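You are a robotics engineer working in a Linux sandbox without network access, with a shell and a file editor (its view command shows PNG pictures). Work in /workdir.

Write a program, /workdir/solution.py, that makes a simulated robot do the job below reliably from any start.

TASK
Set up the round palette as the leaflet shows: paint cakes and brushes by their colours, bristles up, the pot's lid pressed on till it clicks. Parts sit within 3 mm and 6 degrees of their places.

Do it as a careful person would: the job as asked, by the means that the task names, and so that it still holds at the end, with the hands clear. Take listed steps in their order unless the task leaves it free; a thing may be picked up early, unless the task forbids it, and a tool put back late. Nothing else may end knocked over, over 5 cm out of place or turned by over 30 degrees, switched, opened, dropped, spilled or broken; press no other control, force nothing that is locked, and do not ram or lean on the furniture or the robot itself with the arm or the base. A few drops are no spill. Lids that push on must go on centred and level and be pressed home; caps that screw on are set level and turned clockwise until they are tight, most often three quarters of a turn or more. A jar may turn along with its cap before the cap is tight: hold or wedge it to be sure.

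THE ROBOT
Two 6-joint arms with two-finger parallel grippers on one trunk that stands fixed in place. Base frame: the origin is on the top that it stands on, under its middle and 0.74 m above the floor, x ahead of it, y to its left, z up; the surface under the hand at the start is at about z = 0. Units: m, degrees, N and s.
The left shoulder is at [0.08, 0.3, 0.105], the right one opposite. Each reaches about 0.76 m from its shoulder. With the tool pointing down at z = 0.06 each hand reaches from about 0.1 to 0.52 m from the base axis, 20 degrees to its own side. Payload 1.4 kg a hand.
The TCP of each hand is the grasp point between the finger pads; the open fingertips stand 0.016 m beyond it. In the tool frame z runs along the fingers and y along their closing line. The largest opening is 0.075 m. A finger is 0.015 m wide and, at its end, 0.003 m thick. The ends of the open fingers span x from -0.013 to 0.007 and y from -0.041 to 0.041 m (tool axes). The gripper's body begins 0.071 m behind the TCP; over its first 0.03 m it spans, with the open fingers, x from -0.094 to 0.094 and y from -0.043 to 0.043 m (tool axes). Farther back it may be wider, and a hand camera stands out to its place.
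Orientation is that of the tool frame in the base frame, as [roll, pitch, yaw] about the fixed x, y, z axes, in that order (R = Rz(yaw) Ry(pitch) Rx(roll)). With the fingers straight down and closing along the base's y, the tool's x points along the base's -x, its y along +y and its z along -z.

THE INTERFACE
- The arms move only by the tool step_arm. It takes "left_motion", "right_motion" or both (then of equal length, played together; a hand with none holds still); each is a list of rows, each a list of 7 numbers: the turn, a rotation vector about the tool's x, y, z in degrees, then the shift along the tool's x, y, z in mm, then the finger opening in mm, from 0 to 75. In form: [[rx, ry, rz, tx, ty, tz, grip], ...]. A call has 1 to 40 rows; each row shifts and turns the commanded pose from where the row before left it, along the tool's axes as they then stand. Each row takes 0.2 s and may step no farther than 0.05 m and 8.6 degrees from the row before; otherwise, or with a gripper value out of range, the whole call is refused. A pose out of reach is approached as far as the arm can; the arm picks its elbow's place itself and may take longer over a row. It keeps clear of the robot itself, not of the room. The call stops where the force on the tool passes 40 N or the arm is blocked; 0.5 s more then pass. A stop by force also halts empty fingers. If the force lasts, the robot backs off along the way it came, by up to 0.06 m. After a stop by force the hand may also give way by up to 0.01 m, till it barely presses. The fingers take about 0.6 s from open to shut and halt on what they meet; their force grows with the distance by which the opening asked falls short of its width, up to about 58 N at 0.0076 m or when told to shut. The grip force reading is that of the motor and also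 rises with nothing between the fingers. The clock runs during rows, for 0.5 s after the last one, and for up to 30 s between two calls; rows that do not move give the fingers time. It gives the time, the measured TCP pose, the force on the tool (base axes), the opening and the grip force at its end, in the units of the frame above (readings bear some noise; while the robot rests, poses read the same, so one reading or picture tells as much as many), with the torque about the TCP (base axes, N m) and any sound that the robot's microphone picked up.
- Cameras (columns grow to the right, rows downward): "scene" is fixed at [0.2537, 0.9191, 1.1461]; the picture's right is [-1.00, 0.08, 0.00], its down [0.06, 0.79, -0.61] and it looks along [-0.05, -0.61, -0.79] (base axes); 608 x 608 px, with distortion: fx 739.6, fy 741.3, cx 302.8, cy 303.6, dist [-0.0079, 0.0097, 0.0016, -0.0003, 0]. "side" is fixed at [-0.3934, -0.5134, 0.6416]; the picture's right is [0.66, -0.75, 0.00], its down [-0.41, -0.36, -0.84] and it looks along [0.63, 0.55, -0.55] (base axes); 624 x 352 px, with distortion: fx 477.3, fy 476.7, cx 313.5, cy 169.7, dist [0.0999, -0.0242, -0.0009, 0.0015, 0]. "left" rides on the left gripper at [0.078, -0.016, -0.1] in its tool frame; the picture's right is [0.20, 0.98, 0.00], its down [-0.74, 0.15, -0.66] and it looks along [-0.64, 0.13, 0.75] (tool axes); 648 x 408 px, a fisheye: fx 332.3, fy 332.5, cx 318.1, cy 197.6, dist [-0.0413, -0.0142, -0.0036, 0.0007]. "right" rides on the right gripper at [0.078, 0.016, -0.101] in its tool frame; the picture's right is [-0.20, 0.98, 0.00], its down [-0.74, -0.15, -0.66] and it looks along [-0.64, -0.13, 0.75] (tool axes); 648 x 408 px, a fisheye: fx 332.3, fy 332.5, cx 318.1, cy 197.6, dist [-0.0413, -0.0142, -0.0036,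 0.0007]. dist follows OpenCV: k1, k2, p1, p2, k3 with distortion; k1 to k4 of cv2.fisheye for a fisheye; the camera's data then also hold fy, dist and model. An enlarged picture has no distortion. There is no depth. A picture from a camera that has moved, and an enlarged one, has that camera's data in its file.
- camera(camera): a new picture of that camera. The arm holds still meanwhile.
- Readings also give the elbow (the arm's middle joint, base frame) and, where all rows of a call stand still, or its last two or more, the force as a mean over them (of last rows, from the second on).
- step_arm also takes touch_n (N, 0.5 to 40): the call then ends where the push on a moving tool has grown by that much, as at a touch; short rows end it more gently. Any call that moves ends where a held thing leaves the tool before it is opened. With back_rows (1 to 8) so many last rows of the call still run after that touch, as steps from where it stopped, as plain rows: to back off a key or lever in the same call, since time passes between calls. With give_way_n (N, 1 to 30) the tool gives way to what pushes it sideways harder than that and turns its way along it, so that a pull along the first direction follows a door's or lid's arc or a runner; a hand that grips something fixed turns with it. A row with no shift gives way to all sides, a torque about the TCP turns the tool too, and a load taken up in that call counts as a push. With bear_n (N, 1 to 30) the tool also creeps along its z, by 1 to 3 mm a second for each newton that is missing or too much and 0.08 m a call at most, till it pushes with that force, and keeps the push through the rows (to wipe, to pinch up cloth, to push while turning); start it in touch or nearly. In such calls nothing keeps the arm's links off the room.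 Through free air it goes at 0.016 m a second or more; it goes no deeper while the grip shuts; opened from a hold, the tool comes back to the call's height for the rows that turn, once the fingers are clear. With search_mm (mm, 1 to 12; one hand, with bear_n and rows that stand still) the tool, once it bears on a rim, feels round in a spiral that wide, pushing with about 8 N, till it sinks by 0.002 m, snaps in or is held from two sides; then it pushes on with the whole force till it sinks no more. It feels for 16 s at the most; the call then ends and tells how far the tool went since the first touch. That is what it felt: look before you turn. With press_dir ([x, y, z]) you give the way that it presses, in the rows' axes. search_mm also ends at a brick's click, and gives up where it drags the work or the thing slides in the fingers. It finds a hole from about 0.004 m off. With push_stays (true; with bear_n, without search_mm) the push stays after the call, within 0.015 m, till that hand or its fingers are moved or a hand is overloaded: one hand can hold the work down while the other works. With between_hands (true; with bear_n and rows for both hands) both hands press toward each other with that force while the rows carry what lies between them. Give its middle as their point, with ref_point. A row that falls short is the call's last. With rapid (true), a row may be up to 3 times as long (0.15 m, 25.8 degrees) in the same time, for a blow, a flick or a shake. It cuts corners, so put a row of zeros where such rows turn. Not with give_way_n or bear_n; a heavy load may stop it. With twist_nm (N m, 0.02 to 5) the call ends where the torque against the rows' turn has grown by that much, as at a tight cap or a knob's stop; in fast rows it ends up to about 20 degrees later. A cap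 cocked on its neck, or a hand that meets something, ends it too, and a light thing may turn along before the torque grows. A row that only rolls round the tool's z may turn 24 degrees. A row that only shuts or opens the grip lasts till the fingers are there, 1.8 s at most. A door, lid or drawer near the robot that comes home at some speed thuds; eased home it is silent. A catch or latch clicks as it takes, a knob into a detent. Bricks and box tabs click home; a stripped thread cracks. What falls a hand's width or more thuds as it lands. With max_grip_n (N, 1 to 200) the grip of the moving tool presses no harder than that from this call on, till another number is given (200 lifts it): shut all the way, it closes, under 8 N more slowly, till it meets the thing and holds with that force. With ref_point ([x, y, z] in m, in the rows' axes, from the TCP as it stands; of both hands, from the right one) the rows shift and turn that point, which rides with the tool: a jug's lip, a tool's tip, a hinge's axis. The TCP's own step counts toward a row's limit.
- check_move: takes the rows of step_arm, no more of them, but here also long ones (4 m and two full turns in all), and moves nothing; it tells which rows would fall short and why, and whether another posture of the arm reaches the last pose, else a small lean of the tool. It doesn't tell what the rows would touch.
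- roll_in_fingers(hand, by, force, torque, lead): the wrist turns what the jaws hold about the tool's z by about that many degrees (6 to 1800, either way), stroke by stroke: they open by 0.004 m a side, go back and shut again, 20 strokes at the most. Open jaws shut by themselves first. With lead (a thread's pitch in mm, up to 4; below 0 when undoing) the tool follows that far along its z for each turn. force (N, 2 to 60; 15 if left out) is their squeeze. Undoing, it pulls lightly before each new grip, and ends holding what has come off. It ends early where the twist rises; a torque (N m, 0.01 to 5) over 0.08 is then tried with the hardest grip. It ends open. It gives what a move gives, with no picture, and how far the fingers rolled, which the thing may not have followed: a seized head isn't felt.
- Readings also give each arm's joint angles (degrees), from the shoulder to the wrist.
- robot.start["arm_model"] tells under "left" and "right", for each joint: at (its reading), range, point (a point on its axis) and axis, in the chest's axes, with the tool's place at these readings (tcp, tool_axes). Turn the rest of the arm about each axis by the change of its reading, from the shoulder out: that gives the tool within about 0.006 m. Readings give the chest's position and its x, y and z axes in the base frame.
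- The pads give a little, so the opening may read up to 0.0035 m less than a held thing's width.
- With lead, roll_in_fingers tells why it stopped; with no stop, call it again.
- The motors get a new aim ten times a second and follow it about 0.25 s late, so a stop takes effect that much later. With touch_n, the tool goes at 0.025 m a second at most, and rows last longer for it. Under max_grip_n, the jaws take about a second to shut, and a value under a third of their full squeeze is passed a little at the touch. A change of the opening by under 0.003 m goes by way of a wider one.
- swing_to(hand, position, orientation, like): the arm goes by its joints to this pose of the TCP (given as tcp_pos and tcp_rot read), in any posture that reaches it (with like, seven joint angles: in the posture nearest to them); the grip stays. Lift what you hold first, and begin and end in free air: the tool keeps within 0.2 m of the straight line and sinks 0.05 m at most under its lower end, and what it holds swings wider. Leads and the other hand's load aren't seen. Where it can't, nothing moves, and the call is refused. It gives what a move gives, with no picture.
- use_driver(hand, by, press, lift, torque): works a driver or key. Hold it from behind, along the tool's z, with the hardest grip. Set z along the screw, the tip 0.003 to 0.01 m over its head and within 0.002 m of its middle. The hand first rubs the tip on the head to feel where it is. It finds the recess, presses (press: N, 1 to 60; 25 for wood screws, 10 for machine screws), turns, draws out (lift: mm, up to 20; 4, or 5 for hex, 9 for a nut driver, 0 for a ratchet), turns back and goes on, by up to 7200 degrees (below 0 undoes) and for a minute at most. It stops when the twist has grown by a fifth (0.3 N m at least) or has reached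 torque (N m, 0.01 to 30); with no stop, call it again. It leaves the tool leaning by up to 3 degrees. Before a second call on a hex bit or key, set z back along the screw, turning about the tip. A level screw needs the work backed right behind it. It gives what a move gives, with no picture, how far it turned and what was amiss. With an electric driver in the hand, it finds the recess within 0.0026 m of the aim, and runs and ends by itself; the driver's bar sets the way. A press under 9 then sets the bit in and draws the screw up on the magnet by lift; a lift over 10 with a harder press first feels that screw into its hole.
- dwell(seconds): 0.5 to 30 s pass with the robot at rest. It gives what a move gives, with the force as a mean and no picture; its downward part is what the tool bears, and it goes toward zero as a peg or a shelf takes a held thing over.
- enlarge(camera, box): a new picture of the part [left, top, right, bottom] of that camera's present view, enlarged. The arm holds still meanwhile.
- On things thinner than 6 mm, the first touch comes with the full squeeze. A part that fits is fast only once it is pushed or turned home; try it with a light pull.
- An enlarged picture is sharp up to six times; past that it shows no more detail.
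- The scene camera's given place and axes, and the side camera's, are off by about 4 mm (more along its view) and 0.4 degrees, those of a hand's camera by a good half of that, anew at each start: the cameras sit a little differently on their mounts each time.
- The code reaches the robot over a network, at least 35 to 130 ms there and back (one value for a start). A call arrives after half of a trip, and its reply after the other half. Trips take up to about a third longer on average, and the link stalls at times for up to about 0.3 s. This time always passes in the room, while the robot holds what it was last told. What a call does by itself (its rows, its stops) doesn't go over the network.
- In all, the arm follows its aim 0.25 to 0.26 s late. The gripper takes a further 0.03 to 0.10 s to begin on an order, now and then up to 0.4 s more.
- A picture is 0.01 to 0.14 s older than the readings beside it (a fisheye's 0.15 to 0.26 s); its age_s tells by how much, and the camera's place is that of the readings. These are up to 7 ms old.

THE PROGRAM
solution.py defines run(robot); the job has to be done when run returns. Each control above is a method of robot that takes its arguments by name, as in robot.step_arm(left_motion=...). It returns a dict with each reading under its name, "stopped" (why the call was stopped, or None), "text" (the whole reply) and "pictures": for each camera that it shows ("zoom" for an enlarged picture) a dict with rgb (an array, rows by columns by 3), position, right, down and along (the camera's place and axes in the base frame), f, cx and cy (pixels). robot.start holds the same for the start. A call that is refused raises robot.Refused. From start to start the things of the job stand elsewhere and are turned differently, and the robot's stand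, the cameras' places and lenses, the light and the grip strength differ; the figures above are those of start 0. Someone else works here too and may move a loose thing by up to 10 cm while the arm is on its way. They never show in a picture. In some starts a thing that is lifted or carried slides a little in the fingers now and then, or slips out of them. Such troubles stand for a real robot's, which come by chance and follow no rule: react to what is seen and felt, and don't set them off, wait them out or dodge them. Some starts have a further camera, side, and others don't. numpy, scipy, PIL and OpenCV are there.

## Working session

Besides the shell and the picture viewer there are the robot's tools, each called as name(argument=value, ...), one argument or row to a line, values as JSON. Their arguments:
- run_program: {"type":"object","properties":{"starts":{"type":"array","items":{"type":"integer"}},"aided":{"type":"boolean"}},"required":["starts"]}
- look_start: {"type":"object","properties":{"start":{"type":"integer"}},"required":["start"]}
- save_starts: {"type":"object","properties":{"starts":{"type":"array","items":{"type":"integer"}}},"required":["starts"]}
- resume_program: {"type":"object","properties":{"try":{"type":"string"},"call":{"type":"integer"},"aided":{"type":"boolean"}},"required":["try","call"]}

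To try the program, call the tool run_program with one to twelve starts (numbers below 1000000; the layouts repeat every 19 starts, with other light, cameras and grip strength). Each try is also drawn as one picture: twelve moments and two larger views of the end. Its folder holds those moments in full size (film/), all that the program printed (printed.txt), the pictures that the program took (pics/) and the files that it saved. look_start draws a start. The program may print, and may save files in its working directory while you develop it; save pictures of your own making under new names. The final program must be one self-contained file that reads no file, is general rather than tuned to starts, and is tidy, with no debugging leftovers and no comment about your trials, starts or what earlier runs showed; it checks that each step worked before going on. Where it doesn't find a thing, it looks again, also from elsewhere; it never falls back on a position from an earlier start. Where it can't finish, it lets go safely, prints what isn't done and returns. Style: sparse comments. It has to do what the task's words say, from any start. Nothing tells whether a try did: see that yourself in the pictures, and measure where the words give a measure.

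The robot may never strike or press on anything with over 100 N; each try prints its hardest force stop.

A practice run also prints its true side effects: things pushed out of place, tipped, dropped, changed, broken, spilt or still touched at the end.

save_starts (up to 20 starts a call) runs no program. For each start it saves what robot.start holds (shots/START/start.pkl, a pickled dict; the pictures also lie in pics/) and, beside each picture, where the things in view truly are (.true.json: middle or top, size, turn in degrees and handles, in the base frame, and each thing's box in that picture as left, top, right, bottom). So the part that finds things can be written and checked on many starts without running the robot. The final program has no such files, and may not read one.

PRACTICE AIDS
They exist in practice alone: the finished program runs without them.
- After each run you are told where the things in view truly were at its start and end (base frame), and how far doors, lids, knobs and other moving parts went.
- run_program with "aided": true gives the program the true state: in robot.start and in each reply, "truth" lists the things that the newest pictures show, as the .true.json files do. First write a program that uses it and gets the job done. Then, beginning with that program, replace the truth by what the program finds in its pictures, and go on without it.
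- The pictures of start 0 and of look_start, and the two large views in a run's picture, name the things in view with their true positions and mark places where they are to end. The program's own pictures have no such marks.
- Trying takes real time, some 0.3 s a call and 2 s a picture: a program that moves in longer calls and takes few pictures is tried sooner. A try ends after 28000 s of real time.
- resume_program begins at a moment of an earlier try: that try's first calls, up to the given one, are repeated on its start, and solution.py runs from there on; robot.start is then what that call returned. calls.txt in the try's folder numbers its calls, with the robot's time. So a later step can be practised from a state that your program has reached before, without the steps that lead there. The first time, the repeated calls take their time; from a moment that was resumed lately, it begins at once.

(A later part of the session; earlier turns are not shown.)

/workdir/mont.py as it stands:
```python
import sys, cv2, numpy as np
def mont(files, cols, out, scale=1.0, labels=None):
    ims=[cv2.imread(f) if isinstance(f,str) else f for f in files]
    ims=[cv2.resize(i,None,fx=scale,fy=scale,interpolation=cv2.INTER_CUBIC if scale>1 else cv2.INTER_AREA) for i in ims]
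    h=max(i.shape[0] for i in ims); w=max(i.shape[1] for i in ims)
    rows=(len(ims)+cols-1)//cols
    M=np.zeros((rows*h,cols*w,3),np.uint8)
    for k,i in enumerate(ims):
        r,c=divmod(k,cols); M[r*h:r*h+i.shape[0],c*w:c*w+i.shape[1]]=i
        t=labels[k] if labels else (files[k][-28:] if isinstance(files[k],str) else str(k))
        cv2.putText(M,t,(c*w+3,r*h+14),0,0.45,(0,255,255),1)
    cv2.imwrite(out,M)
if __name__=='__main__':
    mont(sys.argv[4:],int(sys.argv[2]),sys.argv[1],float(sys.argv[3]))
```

```bash
cd /workdir; cat src/f_sight.py; sed -n 1,44p runs/017_start20/dev.log | cut -c1-200
```

```text
# Looking

def ground_tints(P):
    return np.array([TINTS[name] for name in ('table', 'board', 'plate')])[np.digitize(P[:, 2], [0.006, 0.018])]


class Sight:
    """Takes pictures, works out where they were taken from, and keeps the room's model up to date."""

    def __init__(self, robot, room):
        self.robot, self.room = robot, room
        self.rng = np.random.default_rng(1)
        self.forget()

    def forget(self):
        """Drops all corrections to the cameras and the arms."""
        self.fixes = {name: np.eye(4) for name in ('scene', 'side') if name in self.robot.start['pictures']}
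        self.known = []
        for arm in self.room.arms:
            arm.cal = Calibration(arm.base, arm.cal.mount)

    def picture(self, camera, box=None):
        if box is None:
            return self.robot.camera(camera=camera)['pictures'][camera]
        return self.robot.enlarge(camera=camera, box=[int(round(b)) for b in box])['pictures']['zoom']

    @staticmethod
    def frame(lens, P, pad=1.15):
        """The square part of a camera's picture that holds the points."""
        uv = lens.project(P)
        half = np.clip(np.ptp(uv, axis=0).max() * pad, lens.size.max() / 6, lens.size.min() - 2) / 2
        middle = np.clip((uv.min(0) + uv.max(0)) / 2, half, lens.size - 1 - half)
        return [*(middle - half), *(middle + half)]

    def mask_robot(self, view, own=None):
        for arm in self.room.arms:
            P, radii = self.room.robot_balls(arm, arm.q)
            if arm is own:
                P, radii = P[:5], radii[:5]
                body = grid([-0.094, 0.014], [-0.065, 0.065], [-0.056, -0.09])
                for piece in finger_pieces(arm.width) + [body]:
                    dense = np.concatenate([np.linspace(a, b, 5) for a, b in itertools.combinations(piece, 2)])
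                    view.blank(view.free, apply(arm.tool, dense), 2 + view.f[0] * (0.003 if arm.cal.sightings else 0.03))
            for c, radius in zip(P, radii):
                view.blank(view.free, c + radius * ring(10) @ align(Z, c - view.eye).T)
            view.blank(view.free, drum(pose(arm.base[:3, 3] * [1, 1, 0]), 0.042, 0.14))

    def balance(self, view):
        """Takes out the camera's colour cast and exposure by the board, the table and the palette."""
        room = self.room
        P = apply(room.board, grid(np.arange(-0.28, 0.18, 0.012), np.arange(-0.56, 0.57, 0.012), [0]))
        P[:, 2] = room.level(P)
        P = P[view.shows(P)]
        ref = ground_tints(P)
        seen = view.sample(view.project(P))
        off = tone(seen) - tone(ref)
        good = (length(off[:, :2]) < 0.06) & (np.abs(off[:, 2]) < 0.7)
        if good.sum() > 8:
            ratio = np.log((ref[good] + 1) / (seen[good] + 1))
            light = ratio.mean(1, keepdims=True)
            view.smooth *= np.exp(np.median(ratio - light, 0) + np.median(light)).astype(np.float32)

    def overview(self, camera, P=None):
        """A picture from a fixed camera, enlarged round the points if there are any."""
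        lens = View(self.robot.start['pictures'][camera])
        lens.T = self.fixes[camera] @ lens.T
        view = View(self.picture(camera, None if P is None else self.frame(lens, P)))
        view.T = self.fixes[camera] @ view.T
        self.mask_robot(view)
        self.balance(view)
        return view

    def snap(self, arm, P=None):
        """A picture from a hand's camera, enlarged round the points if there are any."""
        arm.lens.T = arm.tool @ arm.cal.true_mount()
        view = View(self.picture(arm.hand, None if P is None else self.frame(arm.lens, P)))
        view.lens = inv(arm.reading @ arm.cal.mount) @ view.T
        view.T = arm.lens.T @ view.lens
        self.mask_robot(view, arm)
        self.balance(view)
        return view

    def find_board(self, views):
        """Finds the board and the palette's middle, roughly, by their colours."""
        step = 0.005
        xs, ys = np.arange(-0.1, 0.8, step), np.arange(-0.95, 0.95, step)
        P = grid(xs, ys, [0.016])
        wood, green, pale = maps = np.zeros((3, len(xs), len(ys)), np.float32)
        for view in views:
            tones = tone(view.sample(view.project(P)))
            off = np.array([length((tones - tone(TINTS[name]))[:, :2]) for name in ('board', 'table', 'plate')])
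            lit = tones[:, 2] > np.array([4.0, 3.9, 4.6])[:, None]
            maps += ((off == off.min(0)) & (off < 0.06) & lit & view.shows(P)).reshape(maps.shape)

        def best(pairs, score=0.0):
            for image, mask in pairs:
                score = score + cv2.filter2D(image, -1, mask.astype(np.float32), borderType=cv2.BORDER_CONSTANT)
            i, j = np.unravel_index(score.argmax(), score.shape)
            return score[i, j], xs[i], ys[j]
        K = grid(np.arange(-80, 81) * step, np.arange(-105, 106) * step, [0]).reshape(161, 211, 3)
        found = []
        for yaw in np.arange(-30, 30.1, 1.5):
            edge = (np.abs(K @ about(2, yaw)) - BOARD)[..., :2].max(-1)
            found.append(best([(wood - green, (edge < 0) * 1.0 - ((edge > 0) & (edge < 0.04)))]) + (yaw,))
        _, x, y, yaw = max(found)
        self.room.board = pose([x, y, BOARD[2]], about(2, yaw))
        edge = (np.abs(apply(inv(self.room.board), P)) - BOARD)[:, :2].max(1).reshape(wood.shape)
        pale, r = pale * (edge < 0), length(K)
        _, x, y = best([(pale - wood - green, r < 0.127), (wood - pale, (r > 0.135) & (r < 0.16))], -1e6 * (edge > -0.08))
        self.room.palette = pose([x, y, FLOOR], about(2, yaw))

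    @staticmethod
    def seek_palette(view, T, span, swing):
        """The pose, within a span (m) and a swing (degrees) of T, that best matches the palette's coloured dots."""
        step = 0.003
        n, m = int(span / step), int(0.125 / step) + 1
        P = apply(T, grid(*[np.arange(-n - m, n + m + 1) * step] * 2, [0]))
        tones, shown = tone(view.sample(view.project(P))), view.shows(P)
        yaws = np.arange(-swing, swing + 0.1, 1.5)
        score = np.zeros((len(yaws), 2 * n + 1, 2 * n + 1))
        for name, c in WELLS.items():
            if name not in ('white', 'grey'):
                like = np.exp(-unlike(tones, name) ** 2 / 8) * shown
                like = cv2.GaussianBlur(like.reshape(2 * (n + m) + 1, -1).astype(np.float32), (0, 0), 1.0)
                for k, yaw in enumerate(yaws):
                    for dot in (c, c * 0.1224 / 0.098):
                        i, j, _ = np.rint(about(2, yaw) @ dot / step).astype(int) + m
                        score[k] += like[i:i + 2 * n + 1, j:j + 2 * n + 1]
        k, i, j = np.unravel_index(score.argmax(), score.shape)
        return T @ pose([(i - n) * step, (j - n) * step, 0], about(2, yaws[k]))

    def fit_palette(self, view, T, sigma, reaches, prior=None):
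        tubes = [(T @ part.seat if part.placed else part.T, 0.0, part.radius, part.height)
                 for part in self.room.parts if part.T is not None]
        return track([view], palette_model, T, sigma, reaches, tubes, prior=prior)

    def register(self, camera):
        """Corrects a fixed camera's pose by the palette; the first camera that sees it well sets its place."""
        room = self.room
        view = self.overview(camera, drum(room.palette, 0.16, 0))
        T = self.seek_palette(view, room.palette, 0.04, 180)
        fit = self.fit_palette(view, T, [0.01, 0.01, 1e-5, 1e-3, 1e-3, 3], (10, 6, 3, 2))
        if fit.count < 120 or fit.share < 0.55:
            return False
        if all(np.array_equal(fix, np.eye(4)) for fix in self.fixes.values()):
            room.palette = fit.T
        seen = self.fit_palette(view, fit.T, [0.005, 0.005, 0.005, 0.4, 0.4, 0.4], (3, 2)).T
        self.fixes[camera] = room.palette @ inv(seen)
        return True

    def calibrate(self, arm, view, rough=False):
        """Corrects an arm's calibration, and the view, by the palette in it."""
        room = self.room
        if rough:
            T = self.seek_palette(view, room.palette, 0.06, 9)
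            fit = self.fit_palette(view, T, [0.02] * 3 + [5] * 3, (12, 8, 5, 3, 2, 2), room.palette)
        else:
            fit = self.fit_palette(view, room.palette, [0.003] * 3 + [1] * 3, (5, 3, 2, 2))
        if fit.count > 70 and fit.share > 0.7:
            arm.cal.add(arm.q, arm.lash, view.lens, room.palette @ inv(fit.T) @ view.T, room.palette[:3, 3], fit.spread)
            view.T = arm.tool @ arm.cal.true_mount() @ view.lens
            return True
        return False

    def find_fingers(self, arm):
        """Measures where the fingertips are from the camera."""
        tips = grid([-0.02, 0.01], [-0.05, 0.05], [-0.02, 0.02])
        view = self.snap(arm, apply(arm.tool, tips))
        view.free[2:-2, 2:-2] = 1
        view.T = arm.cal.true_mount() @ view.lens
        fit = track([view], finger_model(arm.width), np.eye(4), [0.004] * 3 + [0.2] * 3, (24, 14, 8, 4, 3, 2))
        if fit.share < 0.7:
            return False
        arm.cal.set_mount(arm.cal.state[1, :3] - fit.T[:3, 3])
        return True

    def follow_palette(self, view):
        """The palette's pose as a hand's view shows it. If it has been moved, the room's model follows."""
        room = self.room
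        reaches = (20, 12, 7, 4, 3, 2) if view.f[0] / length(view.eye - room.palette[:3, 3]) > 3500 else (7, 4, 3, 2)
        fit = self.fit_palette(view, room.palette, [0.002] * 3 + [0.4] * 3, reaches)
        dbg('  palette %.2f %d' % (fit.share, fit.count), motion(room.palette, fit.T, room.palette[:3, 3]) * ([1e3] * 3 + [57.3] * 3))
        if fit.share < 0.55 and fit.total > 20:
            if not self.check_palette(view):
                raise Setback('the palette is not in sight')
            fit = self.fit_palette(view, room.palette, [0.002] * 3 + [0.4] * 3, reaches)
        return fit.T

    def anchor(self, view):
        """Corrects a view's pose by the palette in it."""
        seen = self.follow_palette(view)
        view.T = self.room.palette @ inv(seen) @ view.T
        return view

    def check_palette(self, last_resort=None):
        """Brings the palette's pose up to date by the fixed cameras, or else by a view at hand."""
        room = self.room
        fixed = (self.overview(camera, drum(room.palette, radius, 0)) for radius in (0.15, 0.26) for camera in self.known)
        for view in itertools.chain(fixed, [last_resort] if last_resort else []):
            fit = self.fit_palette(view, room.palette, [0.003, 0.003, 1e-5, 1e-3, 1e-3, 1.5], (8, 5, 3, 2))
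            if fit.share < 0.55:
                T = self.seek_palette(view, room.palette, 0.15, 90)
                fit = self.fit_palette(view, T, [0.01, 0.01, 1e-5, 1e-3, 1e-3, 4], (14, 9, 6, 4, 2))
            dbg('  check palette %.2f %d' % (fit.share, fit.count), (motion(room.palette, fit.T, room.palette[:3, 3]) * ([1e3] * 3 + [57.3] * 3))[[0, 1, 5]])
            if fit.share > 0.55 and fit.count > 70:
                room.move_palette(fit.T)
                return True
        return False

    def outlooks(self, arm, target, near, far, headroom=0.09, margin=0.012, count=700, aside=0.0):
        """Joint angles from which a hand's camera has a clear view of a point, and the ways it looks."""
        turns = self.rng.uniform([-180, -50, -25], [180, 30, 25], (count, 3))
        R = about(2, turns[:, 0]) @ about(1, turns[:, 1]) @ about(0, turns[:, 2]) @ DOWN
        mount = arm.cal.true_mount()
        inside = unit(self.rng.uniform([-aside, -0.28, 1], [aside, -0.28, 1], (count, 3)))
        ray = (R @ mount[:3, :3] @ inside[..., None])[..., 0]
        eye = target - ray * self.rng.uniform(near, far, (count, 1))
        q = arm.solve(pose(eye - R @ mount[:3, 3], R))
        keep = (leeway(q) > 2) & (ray[:, 2] < -0.55)
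        keep[keep] = self.room.lowest(arm, q[keep]) > headroom
        if keep.any():
            sight = target - ray[keep, None] * np.arange(0.05, near, 0.015)[:, None]
            keep[keep] = (np.minimum(*self.room.clearance(arm, q[keep])) > margin) \
                & (np.minimum(self.room.thing_gap(sight), self.room.stand_gap(sight)).min(1) > 0.01)
        return q[keep], ray[keep]
INJECT PLAN {'pink cake': (2, 0.8251108310182211), 'yellow brush': (2, 0.9093079841905121), '': 0}
INJECT PALETTE [ 0.0036 -0.0507  0.    ] 5.821913829883091 call 7
  check palette 0.13 13 [ 1.677   2.7261 18.5182]
  check palette 0.13 30 [ -49.1184 -157.4951   44.4094]
unfound pot (array([0.3596, 0.0272, 0.0461]), 'tilt 33') ['-0.22'] 11
unfound blue brush (array([ 0.3058, -0.6094,  0.0148]), 'tilt 102') ['0.08', '-inf'] 11
unfound yellow brush (array([ 0.3138, -0.6553,  0.028 ]), 'tilt 90') ['0.14', '-0.01'] 11
unfound red brush (array([ 0.3017, -0.5592,  0.0123]), 'tilt 76') ['0.36', '-inf'] 11
unfound dish (array([0.3699, 0.2057, 0.0235]), 'tilt 38') ['-0.40'] 11
found lid (array([ 0.442 , -0.4363,  0.0183]), 'tilt 0') ['0.77', '-0.23'] 11
unfound pink cake (array([0.2102, 0.2153, 0.008 ]), 'tilt 0') ['0.31'] 11
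unfound red cake (array([ 0.2654, -0.4581,  0.0198]), 'tilt 0') ['-inf', '-inf'] 11
unfound orange cake (array([ 0.195 , -0.5149,  0.0145]), 'tilt 33') ['0.44', '-inf'] 11
found yellow cake (array([ 0.3262, -0.5152,  0.02  ]), 'tilt 0') ['0.72', '-inf', '-0.04'] 11
found green cake (array([ 0.3223, -0.4319,  0.0198]), 'tilt 0') ['0.63'] 11
unfound teal cake (array([0.2751, 0.0063, 0.0198]), 'tilt 0') ['-inf'] 11
unfound blue cake (array([ 0.1478, -0.0404,  0.0135]), 'tilt 35') ['0.02', '-0.18'] 11
found purple cake (array([0.2471, 0.1475, 0.0203]), 'tilt 0') ['0.52'] 11
unfound white cake (array([ 0.4325, -0.2268,  0.0374]), 'tilt 45') ['-inf', '0.33', '-inf'] 11
found grey cake (array([ 0.2838, -0.061 ,  0.0199]), 'tilt 0') ['0.83', '0.50'] 11
found black cake (array([0.118 , 0.0939, 0.008 ]), 'tilt 0') ['0.57', '-inf', '-inf'] 11
found brown cake (array([0.1645, 0.0132, 0.0201]), 'tilt 0') ['0.27', '0.47', '0.39'] 11
unfound pot (array([0.3596, 0.0272, 0.0461]), 'tilt 33') ['-0.22'] 11
unfound blue brush (array([ 0.3058, -0.6094,  0.0148]), 'tilt 102') ['0.08', '-inf'] 11
unfound yellow brush (array([ 0.3138, -0.6553,  0.028 ]), 'tilt 90') ['0.14', '-0.01', '-0.30'] 11
unfound red brush (array([ 0.3017, -0.5592,  0.0123]), 'tilt 76') ['0.36', '-inf'] 11
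unfound dish (array([0.3699, 0.2057, 0.0235]), 'tilt 38') ['-0.40'] 11
unfound pink cake (array([0.2102, 0.2153, 0.008 ]), 'tilt 0') ['0.31'] 11
unfound red cake (array([ 0.2654, -0.4581,  0.0198]), 'tilt 0') ['0.21', '-inf'] 11
unfound orange cake (array([ 0.195 , -0.5149,  0.0145]), 'tilt 33') ['0.44', '-inf'] 11
unfound teal cake (array([0.2751, 0.0063, 0.0198]), 'tilt 0') ['-inf'] 11
unfound blue cake (array([ 0.1478, -0.0404,  0.0135]), 'tilt 35') ['0.02', '-0.18'] 11
unfound white cake (array([ 0.4944, -0.3077,  0.0244]), 'tilt 52') ['-inf', '0.33', '0.35'] 11
unfound pink cake (array([ 0.4062, -0.2111,  0.0439]), 'tilt 71') ['-inf'] 1
unfound pink cake False [] 1
unfound pink cake (array([ 0.2127, -0.0535,  0.0257]), 'tilt 91') ['-inf'] 1
found pink cake (array([0.2531, 0.2767, 0.008 ]), 'tilt 0') ['0.87'] 1
  examine pink cake 0.00 colour 4.4 [0.2531 0.277  0.008 ] 0.0
found pink cake (array([0.2106, 0.2157, 0.0079]), 'tilt 0') ['0.50'] 2
===== pink cake call 85 cost 80 ('left', False, 0.044, array([ -2.,  -4., 132.,  53.,  -1., -26.]), array([-42.,  11., 111.,  57.,  -1., -87.]))
  confirm pink cake 0.88 colour 0.3 [ 0.7607  0.3512 -0.5836] 0.1
  confirm pink cake 0.87 colour 0.3 [-0.092   0.4428 -0.2492] 0.1
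  lower 6.5 [ 0.4081 -0.6692  6.3183] [0.2 0.3 0.2]
  lower -0.0 [ 0.3922  0.1844 -0.6751] [-0.8  0.2  0.1]
```

```bash
cd /workdir; cat src/a_base.py src/b_vision.py
```

```text
"""Sets up the round palette: twelve paint cakes, the dish, the pot and its lid, and three brushes."""
import itertools

import cv2
import numpy as np
from scipy.optimize import least_squares
from scipy.spatial.transform import Rotation

X, Y, Z = np.eye(3)
DOWN = np.diag([-1.0, 1.0, -1.0])


class Setback(Exception):
    """A step that did not work out and may be tried again."""


# Geometry

def length(v):
    return np.linalg.norm(v, axis=-1)


def unit(v):
    v = np.asarray(v, float)
    return v / np.maximum(length(v), 1e-12)[..., None]


def about(axis, degrees):
    """Turns about the x (0), y (1) or z (2) axis."""
    a = np.radians(degrees)
    R = np.zeros(np.shape(a) + (3, 3))
    i, j = (axis + 1) % 3, (axis + 2) % 3
    R[..., axis, axis] = 1
    R[..., i, i] = R[..., j, j] = np.cos(a)
    R[..., j, i], R[..., i, j] = np.sin(a), -np.sin(a)
    return R


def spin(vector):
    return cv2.Rodrigues(np.asarray(vector, float))[0]


def rotvec(R):
    return Rotation.from_matrix(R).as_rotvec()


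def angle(a, b):
    return np.degrees(np.arccos(np.clip((unit(a) * unit(b)).sum(-1), -1, 1)))


def bearing(v):
    return np.degrees(np.arctan2(v[..., 1], v[..., 0]))


def heading(degrees):
    return about(2, degrees)[..., 0]


def align(a, b):
    """The shortest turn that takes direction a to direction b."""
    c = np.cross(a, b)
    if length(c) < 1e-9:
        c = np.cross(a, X if abs(a[0]) < 0.9 else Y)
    return spin(unit(c) * np.radians(angle(a, b)))


def pose(p=(0, 0, 0), R=np.eye(3)):
    T = np.zeros(np.broadcast_shapes(np.shape(p)[:-1], np.shape(R)[:-2]) + (4, 4))
    T[..., :3, :3], T[..., :3, 3], T[..., 3, 3] = R, p, 1
    return T


def inv(T):
    R = np.swapaxes(T[..., :3, :3], -1, -2)
    return pose(-(R @ T[..., :3, 3:])[..., 0], R)


def apply(T, P):
    P = np.asarray(P, float)
    return P @ np.swapaxes(T[..., :3, :3], -1, -2) + (T[..., :3, 3] if P.ndim == 1 or T.ndim == 2 else T[..., None, :3, 3])


def shifted(T, d):
    return pose(T[..., :3, 3] + d, T[..., :3, :3])


def nudge(d, centre):
    """The motion that turns by d[3:] about centre and shifts by d[:3]."""
    R = spin(d[3:])
    return pose(centre - R @ centre + d[:3], R)


def motion(A, B, centre):
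    """The nudge about centre that takes pose A to pose B."""
    D = B @ inv(A)
    return np.concatenate([apply(D, centre) - centre, rotvec(D[..., :3, :3])], -1)


def between(A, B, t):
    return nudge(t * motion(A, B, A[:3, 3]), A[:3, 3]) @ A


def apart(A, B):
    """The distance and the angle between two poses."""
    D = inv(A) @ B
    return length(D[..., :3, 3]), np.degrees(length(rotvec(D[..., :3, :3])))


def grid(*axes):
    return np.stack(np.meshgrid(*axes, indexing='ij'), -1).reshape(-1, len(axes))


def ring(n):
    return heading(np.arange(n) * 360 / n)


def drum(T, radius, height, n=24):
    """Points round both ends of a cylinder."""
    return apply(T, np.concatenate([radius * ring(n), radius * ring(n) + height * Z]))


# Pictures

class View:
    """A picture with its lens and the best known pose of its camera."""

    def __init__(self, picture):
        self.rgb = np.asarray(picture['rgb'])
        self.size = np.array(self.rgb.shape[1::-1])
        self.f = np.array([picture['f'], picture.get('fy', picture['f'])])
        self.c = np.array([picture['cx'], picture['cy']])
        self.model = picture.get('model')
        self.dist = np.array(picture.get('dist', [0.0] * 5), float)
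        axes = np.array([picture['right'], picture['down'], picture['along']], float).T
        self.T = pose(picture['position'], Rotation.from_matrix(axes).as_matrix())
        self.smooth = cv2.GaussianBlur(self.rgb.astype(np.float32), (0, 0), 0.8)
        self.free = np.zeros(self.rgb.shape[:2], np.uint8)
        self.free[2:-2, 2:-2] = 1
        if self.model == 'fisheye':
            black = (self.rgb.max(2) < 6).astype(np.uint8)
            black[:, self.size[0] // 8:-self.size[0] // 8] = 0
            self.free[cv2.dilate(black, np.ones((9, 9), np.uint8)) > 0] = 0

    @property
    def eye(self):
        return self.T[:3, 3]

    def depth(self, P):
        return (P - self.eye) @ self.T[:3, 2]

    def project(self, P):
        q = (np.asarray(P, float) - self.eye) @ self.T[:3, :3]
        k = self.dist
        if self.model == 'fisheye':
            r = np.maximum(np.hypot(q[..., 0], q[..., 1]), 1e-9)
            t = np.arctan2(r, q[..., 2])
            s = np.minimum(t, 1.3) ** 2
            xy = q[..., :2] * (t * (1 + s * (k[0] + s * (k[1] + s * (k[2] + s * k[3])))) / r)[..., None]
        else:
            xy = q[..., :2] / np.maximum(q[..., 2:], 1e-3)
            if self.model:
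                x, y = xy[..., 0], xy[..., 1]
                s = np.minimum(x * x + y * y, 1.0)
                g = 1 + s * (k[0] + s * (k[1] + s * k[4]))
                xy = np.stack([x * g + 2 * k[2] * x * y + k[3] * (s + 2 * x * x),
                               y * g + k[2] * (s + 2 * y * y) + 2 * k[3] * x * y], -1)
        return np.clip(xy * self.f + self.c, -9000, 9000)

    def rays(self, uv):
        xy = ((np.asarray(uv, float) - self.c) / self.f).reshape(-1, 1, 2)
        if self.model == 'fisheye':
            xy = cv2.fisheye.undistortPoints(xy, np.eye(3), self.dist[:4])
        elif self.model:
            xy = cv2.undistortPoints(xy, np.eye(3), self.dist)
        d = np.concatenate([xy[:, 0], np.ones((len(xy), 1))], 1)
        return (unit(d) @ self.T[:3, :3].T).reshape(np.shape(uv)[:-1] + (3,))

    def on_level(self, uv, z):
        d = self.rays(uv)
        return self.eye + d * ((z - self.eye[2]) / np.minimum(d[..., 2:], -0.05))

    def sample(self, uv, image=None):
        image = self.smooth if image is None else image
        flat = np.asarray(uv, np.float32).reshape(-1, 2)
        out = np.zeros((len(flat),) + image.shape[2:], np.float32)
        for i in range(0, len(flat), 30000):
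            out[i:i + 30000] = cv2.remap(image, flat[None, i:i + 30000], None, cv2.INTER_LINEAR,
                                         borderMode=cv2.BORDER_REPLICATE)[0]
        return out.reshape(np.shape(uv)[:-1] + image.shape[2:])

    def shows(self, P):
        """Which points are in the picture and not behind the robot."""
        i = np.rint(np.clip(self.project(P), 0, self.size - 1)).astype(int)
        return (self.free[i[..., 1], i[..., 0]] > 0) & (self.depth(P) > 0.01)

    def blank(self, mask, P, margin=0):
        """Clears the convex outline of the points, and a margin in pixels round it, from a mask."""
        P = P[self.depth(P) > 0.005]
        if len(P) > 2:
            hull = cv2.convexHull(np.rint(self.project(P)).astype(np.int32))
            cv2.fillConvexPoly(mask, hull, 0)
            if margin:
                cv2.polylines(mask, [hull], True, 0, int(2 * margin))


# Colours

RING = 'pink red orange yellow white grey black brown green teal blue purple'.split()
TINTS = {
    'pink': (175, 110, 126), 'red': (151, 52, 47), 'orange': (186, 100, 44), 'yellow': (194, 159, 45),
    'white': (195, 192, 183), 'grey': (124, 124, 122), 'black': (47, 47, 46), 'brown': (96, 68, 51),
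    'green': (65, 115, 55), 'teal': (50, 119, 116), 'blue': (54, 76, 131), 'purple': (87, 59, 110),
    'slate': (58, 76, 90), 'mint': (108, 136, 118), 'steel': (136, 127, 114), 'hair': (135, 100, 56),
    'plate': (177, 170, 155), 'board': (151, 130, 95), 'table': (106, 123, 103),
}


def tone(rgb):
    """Two chroma coordinates and log brightness."""
    c = np.asarray(rgb, np.float32) + 10
    total = c.sum(-1)
    return np.stack([(c[..., 0] - c[..., 1]) / total, (c[..., 0] + c[..., 1] - 2 * c[..., 2]) / (1.73 * total),
                     np.log(total / 3)], -1)


def unlike(tones, tint, shade=0.4):
    """The distance from a reference colour; shade counts for little."""
    ref = tone(TINTS[tint])
    d = tones - ref
    strength = np.hypot(*ref[:2])
    along = ref[:2] / max(strength, 1e-6)
    a = (d[..., 0] * along[0] + d[..., 1] * along[1]) / (0.02 + 0.17 * strength)
    b = (d[..., 1] * along[0] - d[..., 0] * along[1]) / (0.02 + 0.05 * strength)
    return np.sqrt(a * a + b * b + (d[..., 2] / np.where(d[..., 2] < 0, shade, 0.625 * shade)) ** 2)


# Fitting models to edges

class Edges:
    """Points on a model's edges with their tangents, outward ways, inner colours and weights, and its tubes."""

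    def __init__(self):
        self.rows, self.tubes = [], []

    def add(self, P, tangent, out, tint, weight):
        if len(P):
            self.rows.append((P, tangent + 0 * P, out + 0 * P, np.full(len(P), tint, object), np.full(len(P), weight)))

    def line(self, a, b, out, tint, n, weight=1.0):
        a, b = np.array(a, float), np.array(b, float)
        self.add(a + np.outer((np.arange(n) + 0.5) / n, b - a), unit(b - a), np.asarray(out, float), tint, weight)

    def circle(self, c, radius, tint='', n=24, weight=1.0, facing=None):
        radial = ring(n)
        if facing is not None:
            radial = radial[radial @ unit(facing * [1, 1, 0]) > 0.2]
        self.add(c + radius * radial, np.cross(Z, radial), radial, tint, weight)

    def outline(self, c, radius, height, eye, tint, n=48, weight=1.0, fillet=0.001, ends=(-1, 1)):
        """The silhouette of a cylinder with rounded edges that stands on c."""
        radial = ring(n)
        tangent = np.cross(Z, radial)
        for end in ends:
            P = c + (radius - fillet) * radial + Z * (height - fillet if end > 0 else fillet)
            m = unit(np.cross(tangent, P - eye))
            m *= np.sign((m * radial).sum(1))[:, None]
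            keep = m[:, 2] * end > 0
            self.add((P + fillet * m)[keep], tangent[keep], m[keep], tint, weight)
        far = length((eye - c)[:2])
        count = min(30, int(height * n / (2 * np.pi * radius)))
        for side in (-1, 1) if far > radius else ():
            m = heading(bearing(eye - c) + side * np.degrees(np.arccos(radius / far)))
            self.line(c + radius * m, c + radius * m + height * Z, m, tint, count, weight)

    def placed(self, T):
        P, tangent, out, tint, weight = (np.concatenate(column) for column in zip(*self.rows))
        return apply(T, P), tangent @ T[:3, :3].T, out @ T[:3, :3].T, tint, weight


def hidden(P, eye, tubes, margin=0.0008):
    """Which points lie behind one of the tubes (pose, inner radius, outer radius, height)."""
    out = np.zeros(len(P), bool)
    skip = 0.003 / length(eye - P)
    for T, inner, outer, height in tubes:
        A = (P - T[:3, 3]) @ T[:3, :3]
        D = (eye - P) @ T[:3, :3]
        rise = np.where(np.abs(D[:, 2]) < 1e-9, 1e-9, D[:, 2])
        ta, tb = -A[:, 2] / rise, (height - A[:, 2]) / rise
        t0, t1 = np.maximum(np.minimum(ta, tb), skip), np.minimum(np.maximum(ta, tb), 1)
        near = np.clip(-(A[:, :2] * D[:, :2]).sum(1) / ((D[:, :2] ** 2).sum(1) + 1e-12), t0, t1)
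        r = [length(A[:, :2] + t[:, None] * D[:, :2]) for t in (near, t0, t1)]
        own = (np.abs(length(A[:, :2]) - (inner + outer) / 2) < (outer - inner) / 2 + 2e-4) \
            & (np.abs(A[:, 2] - height / 2) < height / 2 + 2e-4)
        m = np.where(own, -0.001, margin)
        out |= (t1 > t0) & (r[0] < outer + m) & (np.maximum(r[1], r[2]) > inner - m)
    return out


def expected_edges(view, model, T, tubes):
    edges = model(apply(inv(T), view.eye))
    P, tangent, out, tint, weight = edges.placed(T)
    keep = view.shows(P)
    keep[keep] = ~hidden(P[keep], view.eye, list(tubes) + [(T @ own[0],) + own[1:] for own in edges.tubes])
    P, tangent, out = P[keep], tangent[keep], out[keep]
    weight = weight[keep] * length(np.cross(tangent, unit(P - view.eye)))
    uv = view.project(P)
    normal = unit(view.project(P + 1e-4 * tangent) - uv)[:, ::-1] * [1, -1]
    normal *= np.where(((view.project(P + 1e-4 * out) - uv) * normal).sum(1) < 0, -1, 1)[:, None]
    return P, uv, normal, tint[keep], weight


def find_edges(view, uv, normal, tint, reach):
    """How far along each normal the likeliest edge lies, and how clear it is."""
    s = np.arange(-reach - 2.5, reach + 2.6, 0.5)
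    points, tangent = uv[:, None] + s[None, :, None] * normal[:, None], normal[:, None, ::-1] * [1, -1]
    lines = view.sample(np.stack([points - 0.8 * tangent, points + 0.8 * tangent]))
    logs, tones = np.log(lines + 25), tone(lines.mean(0))
    contrast, slope = (length((v[:, :, 6:-4] - v[:, :, 4:-6]).mean(0)) for v in (logs, lines ** 1.3))
    askew = length(logs[1] - logs[0])[:, 5:-5] / 1.6
    s, clear, appeal = s[5:-5], contrast ** 3 / (contrast ** 2 + 2 * askew ** 2 + 1e-9), np.ones_like(slope)
    for name in set(tint) - {''}:
        k = tint == name
        d = unlike(tones[k], name, 0.7)
        inside, outside = d[:, :-10], d[:, 10:]
        clear[k] *= np.clip(0.7 + 0.5 * (outside - inside), 0.02, 1) / (1 + (inside / 3.0) ** 4)
        appeal[k] = np.clip(0.4 + 0.6 * (outside - inside), 0.2, 1)
    clear[:, 1:-1] *= (slope[:, 1:-1] >= slope[:, :-2]) & (slope[:, 1:-1] > slope[:, 2:])
    k = 1 + (np.sqrt(clear * appeal) * np.exp(-0.5 * (s / (0.9 * reach)) ** 2))[:, 1:-1].argmax(1)
    i = np.arange(len(uv))
    a, b, c = slope[i, k - 1], slope[i, k], slope[i, k + 1]
    return s[k] + 0.25 * np.clip((a - c) / np.minimum(a - 2 * b + c, -1e-9), -1, 1), np.clip((clear[i, k] - 0.008) / 0.03, 0, 1)


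class Fit:
    """A fitted pose with the weight of the edges that bear it out, of those expected, and its covariance."""

    def __init__(self, T, count, total, spread):
        self.T, self.count, self.total, self.spread = T, count, total, spread
        self.share = count / max(total, 1.0)


def track(views, model, T, sigma, reaches, tubes=(), centre=(0, 0, 0), axes=None, prior=None, slack=1e-6):
    """Fits a model's pose to the edges in the views.

    sigma is how far its centre may shift along the axes (m) and it may turn about them (degrees) from the
    prior pose; slack is how far each camera may be off (m); reaches are the search widths (pixels).
    """
    prior = T if prior is None else prior
    centre = apply(prior, centre)
    scale = np.kron(np.eye(2), prior[:3, :3] if axes is None else axes) * np.r_[sigma[:3], np.radians(sigma[3:])]
    x = np.r_[np.linalg.solve(scale, motion(prior, T, centre)), np.zeros(2 * len(views))]
    for reach in reaches:
        T = nudge(scale @ x[:6], centre) @ prior
        pivot = centre + (scale @ x[:6])[:3]
        steps = [nudge(column * 0.01, pivot) for column in scale.T]
        rows, errors, weights, total = [], [], [], 0.0
        for i, view in enumerate(views):
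            P, uv, normal, tint, weight = expected_edges(view, model, T, tubes)
            if len(P):
                J = np.zeros((len(P), len(x)))
                J[:, :6] = np.stack([((view.project(apply(S, P)) - uv) * normal).sum(1) * 100 for S in steps], 1)
                give = slack * view.f[0] / length(pivot - view.eye)
                J[:, 6 + 2 * i:8 + 2 * i] = give * normal
                error, clear = find_edges(view, uv + give * x[6 + 2 * i:8 + 2 * i], normal, tint, reach)
                rows.append(J)
                errors.append(error)
                weights.append(weight * clear)
                total += weight.sum()
        if not rows:
            return Fit(T, 0.0, 0.0, scale @ scale.T)
        J, e, w = np.concatenate(rows), np.concatenate(errors), np.concatenate(weights)
        dx = np.zeros(len(x))
        for width in np.geomspace(reach, max(0.5, reach / 5), 6):
            k = w / (1 + ((e - J @ dx) / width) ** 2) ** 2
            H = J.T @ (J * k[:, None]) + np.eye(len(x))
            dx = np.linalg.solve(H, J.T @ (k * e) - x)
        x = x + dx
    count = (w / (1 + ((e - J @ dx) / 0.9) ** 4)).sum()
    return Fit(nudge(scale @ x[:6], centre) @ prior, count, total, scale @ np.linalg.inv(H)[:6, :6] @ scale.T)
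```

```bash
cd /workdir; grep -n -E "enlarge|camera" runs/017_start20/calls.txt | sed -n 1,60p | cut -c1-150; cat pics.py; cat dev.py
```

```text
3:3 7.2 s camera
4:4 7.4 s camera
5:5 7.8 s enlarge
6:6 8.0 s enlarge
7:7 8.3 s camera
9:9 11.5 s camera
11:11 20.1 s camera
13:13 28.0 s camera
15:15 33.0 s camera
16:16 33.2 s enlarge
18:18 38.2 s camera
20:20 42.3 s camera
22:22 48.6 s camera
24:24 51.9 s camera
26:26 55.6 s camera
28:28 60.2 s camera
31:31 70.8 s camera
33:33 75.0 s camera
35:35 81.6 s camera
37:37 86.1 s camera
38:38 86.3 s enlarge
40:40 91.9 s camera
42:42 94.3 s camera
44:44 96.5 s camera
46:46 102.6 s camera
48:48 105.8 s camera
50:50 108.3 s camera
52:52 115.3 s enlarge
53:53 115.5 s enlarge
54:54 115.7 s enlarge
55:55 115.8 s enlarge
56:56 116.0 s enlarge
58:58 122.5 s camera
61:61 133.3 s camera
63:63 136.1 s camera
65:65 138.7 s camera
67:67 144.7 s camera
69:69 147.7 s camera
72:72 156.7 s camera
74:74 159.8 s camera
77:77 197.6 s camera
79:79 202.6 s enlarge
80:80 204.0 s enlarge
81:81 205.6 s enlarge
83:83 208.6 s camera
85:85 211.5 s camera
87:87 219.3 s camera
89:89 221.2 s camera
95:95 229.3 s camera
101:101 239.1 s enlarge
102:102 239.3 s enlarge
104:104 241.8 s camera
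106:106 244.0 s camera
108:108 247.6 s camera
110:110 251.2 s enlarge
113:113 263.7 s camera
115:115 265.7 s camera
121:121 273.6 s camera
122:122 273.7 s enlarge
124:124 281.6 s camera
from dev import *
def calls(run): return [l.split()[-1] for l in open(f'/workdir/runs/{run}/calls.txt')]
def picnums(run,a,b):
    c=calls(run); return [n for n in range(a,min(b,len(c))+1) if c[n-1] in('camera','enlarge')]
if __name__=='__main__':
    run=sys.argv[1]; ims=[]; ns=[]
    for spec in sys.argv[2].split(','):
        a,b=(map(int,spec.split('-')) if '-' in spec else (int(spec),)*2)
        ns+=picnums(run,a,b)
    for n in ns:
        im=picfile(run,n)['rgb'][...,::-1].copy()
        if im.shape[:2]!=(408,648):
            im=cv2.resize(im,(int(im.shape[1]*408/im.shape[0]),408),interpolation=cv2.INTER_AREA)[:,:648]; im=cv2.copyMakeBorder(im,0,0,0,648-im.shape[1],cv2.BORDER_CONSTANT)
        cv2.putText(im,str(n),(40,24),0,.8,(255,255,255),2); ims.append(im)
    print(ns); mont(ims,int(sys.argv[3]) if len(sys.argv)>3 else 2,'v/a.png',float(sys.argv[4]) if len(sys.argv)>4 else 1.0)
import glob,pickle,json,sys,time,os
import numpy as np, cv2
from mont import mont
for _f in sorted(glob.glob('/workdir/src/*.py')): exec(compile(open(_f).read(),_f,'exec'))
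np.set_printoptions(precision=3,suppress=True,linewidth=170)
OY={k:o for o,ks in {0:(0,3),-.1:(4,6,7,10,12,16,17,18),-.2:(1,2,5,8,11,13,14,15),.1:(9,)}.items() for k in ks}
def shot(k): return pickle.load(open(f'/workdir/shots/{k}/start.pkl','rb'))
def bgr(v): return np.ascontiguousarray(v.rgb[...,::-1])
def overlay(v,items,sc=1,im=None,tubes=()):
    if im is None: im=cv2.resize(bgr(v),None,fx=sc,fy=sc,interpolation=cv2.INTER_CUBIC)
    for model,T in items:
        P,uv,n,t,w=expected_edges(v,model,T,tubes)
        for p in (uv+.5)*sc-.5: cv2.circle(im,(int(p[0]*8),int(p[1]*8)),6,(255,0,255),-1,cv2.LINE_AA,3)
    return im
def crop(im,c,half):
    c=np.int32(c); im=cv2.copyMakeBorder(im,half,half,half,half,cv2.BORDER_CONSTANT); c=np.clip(c,0,np.array(im.shape[1::-1])-2*half); return im[c[1]:c[1]+2*half,c[0]:c[0]+2*half]
def picfile(run,n):
    n=sum(l.split()[-1] in('camera','enlarge') for l in open(f'/workdir/runs/{run}/calls.txt').readlines()[:n])
    f=sorted((f for f in glob.glob(f'/workdir/runs/{run}/pics/*.png') if '/000_' not in f),key=lambda f:int(os.path.basename(f).split('_')[0]))[n-1]; p=json.load(open(f[:-3]+'json')); p['rgb']=cv2.imread(f)[...,::-1].copy(); return p
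def records(run):
    f=open(f'/workdir/runs/{run}/rec.pkl','rb'); L=[]
    while True:
        try: L.append(pickle.load(f))
        except EOFError: return L
class End(BaseException): pass
class Replay:
    replay=True
    class Refused(Exception): pass
    def __init__(s,run,upto=10**9):
        s.run=run; s.L=records(run); s.n=0; s.upto=upto; s.files=sorted((f for f in glob.glob(f'/workdir/runs/{run}/pics/*.png') if not os.path.basename(f).startswith('000_')),key=lambda f:int(os.path.basename(f).split('_')[0])); s.k=0
        s.start=s.L[0][2]
        for c,p in s.start['pictures'].items(): p['rgb']=cv2.imread(f'/workdir/runs/{run}/pics/000_{c}.png')[...,::-1].copy()
    def __getattr__(s,name):
        def call(**k):
            s.n+=1
            if s.n>=len(s.L) or s.n>s.upto: raise End('end of record at %d'%s.n)
            nm,kk,r=s.L[s.n]
            if nm!=name or set(kk)!=set(k): raise End('diverged at %d: %s vs %s'%(s.n,nm,name))
            if isinstance(r,str): raise s.Refused(r)
            r=dict(r); r['pictures']={c:dict(p) for c,p in r['pictures'].items()}
            for p in r['pictures'].values(): p['rgb']=cv2.imread(s.files[s.k])[...,::-1].copy(); s.k+=1
            return r
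        return call
def dbg(*a): print(*a)
class Stub:
    def __init__(s,start): s.start=start
_cache={}
def states(run):
    if run not in _cache:
        f=open(f'/workdir/runs/{run}/state.pkl','rb'); D={}
        while True:
            try: d=pickle.load(f); D[d['n']]=d
            except EOFError: break
        _cache[run]=(D,records(run))
    return _cache[run]
def restore(run,n):
    """job, view, arm as they stood when picture call n was taken"""
    D,L=states(run); d=D[n]; start=L[0][2]
    for c,p in start['pictures'].items():
        if 'rgb' not in p: p['rgb']=cv2.imread(f'/workdir/runs/{run}/pics/000_{c}.png')[...,::-1].copy()
    job=Job(Stub(start)); room=job.room; room.palette,room.board=d['palette'],d['board']; job.sight.fixes=d['fixes']; job.sight.known=d['known']
    for p,s in zip(job.parts,d['parts']): p.__dict__.update(s)
    job.by={p.name:p for p in job.parts}; own=None
    for a,s in zip(job.arms,d['arms']):
        for k in('q','lash','width','opening','reading','grasp'): setattr(a,k,s[k])
        a.rest=s.get('rest',room.TUCKED+np.eye(6)[0]*60*SIDE[a.hand])
        a.held=job.by.get(s['held']); a.cal.state=s['state']; a.cal.mount=s['mount']; a.cal.sightings=[0]*s['n']
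        if a.hand==d['kind']: own=a
    v=View(picfile(run,n)); v.T=d['T']; v.lens=d['lens']; v.n=n; job.sight.mask_robot(v,own); job.sight.balance(v); v.truth=L[n][2].get('truth')
    return job,v,own
def tile(v,p,f,label,size=260):
    P,uv,n,t,w=expected_edges(v,p.model,f.T,()); e,c=find_edges(v,uv,n,t,2); h=size//2
    mid=v.project(apply(f.T,p.middle)); half=int(max(np.ptp(uv,axis=0).max()*.8,20)); sc=h/half
    M=np.array([[sc,0,h-sc*mid[0]],[0,sc,h-sc*mid[1]]]); im=cv2.warpAffine(bgr(v),M,(size,size),flags=cv2.INTER_CUBIC)
    for q,g in zip((uv-mid)*sc+h,c/(1+(e/.9)**4)): cv2.circle(im,tuple(int(x) for x in q),1,(0,255,0) if g>.6 else (0,255,255) if g>.3 else (0,0,255),-1)
    cv2.putText(im,'%s %.2f %d'%(label,f.share,f.count),(22,14),0,.45,(255,255,255),1); return im
```

```bash
cd /workdir; python3 pics.py 017_start20 52-53,101-102,121-122 3 0.7
```

```text
[52, 53, 101, 102, 121, 122]
```

View /workdir/v/a.png

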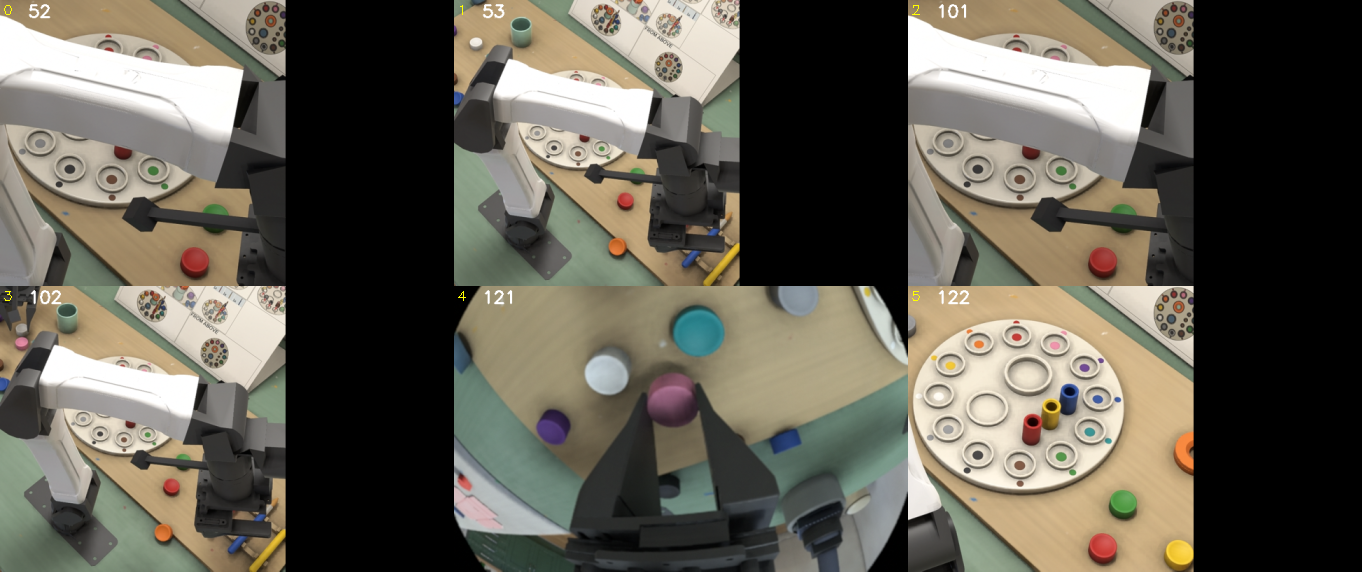

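```bash
cd /workdir; python3 pics.py 017_start20 3-7,54 3 0.7
```

```text
[3, 4, 5, 6, 7, 54]
```

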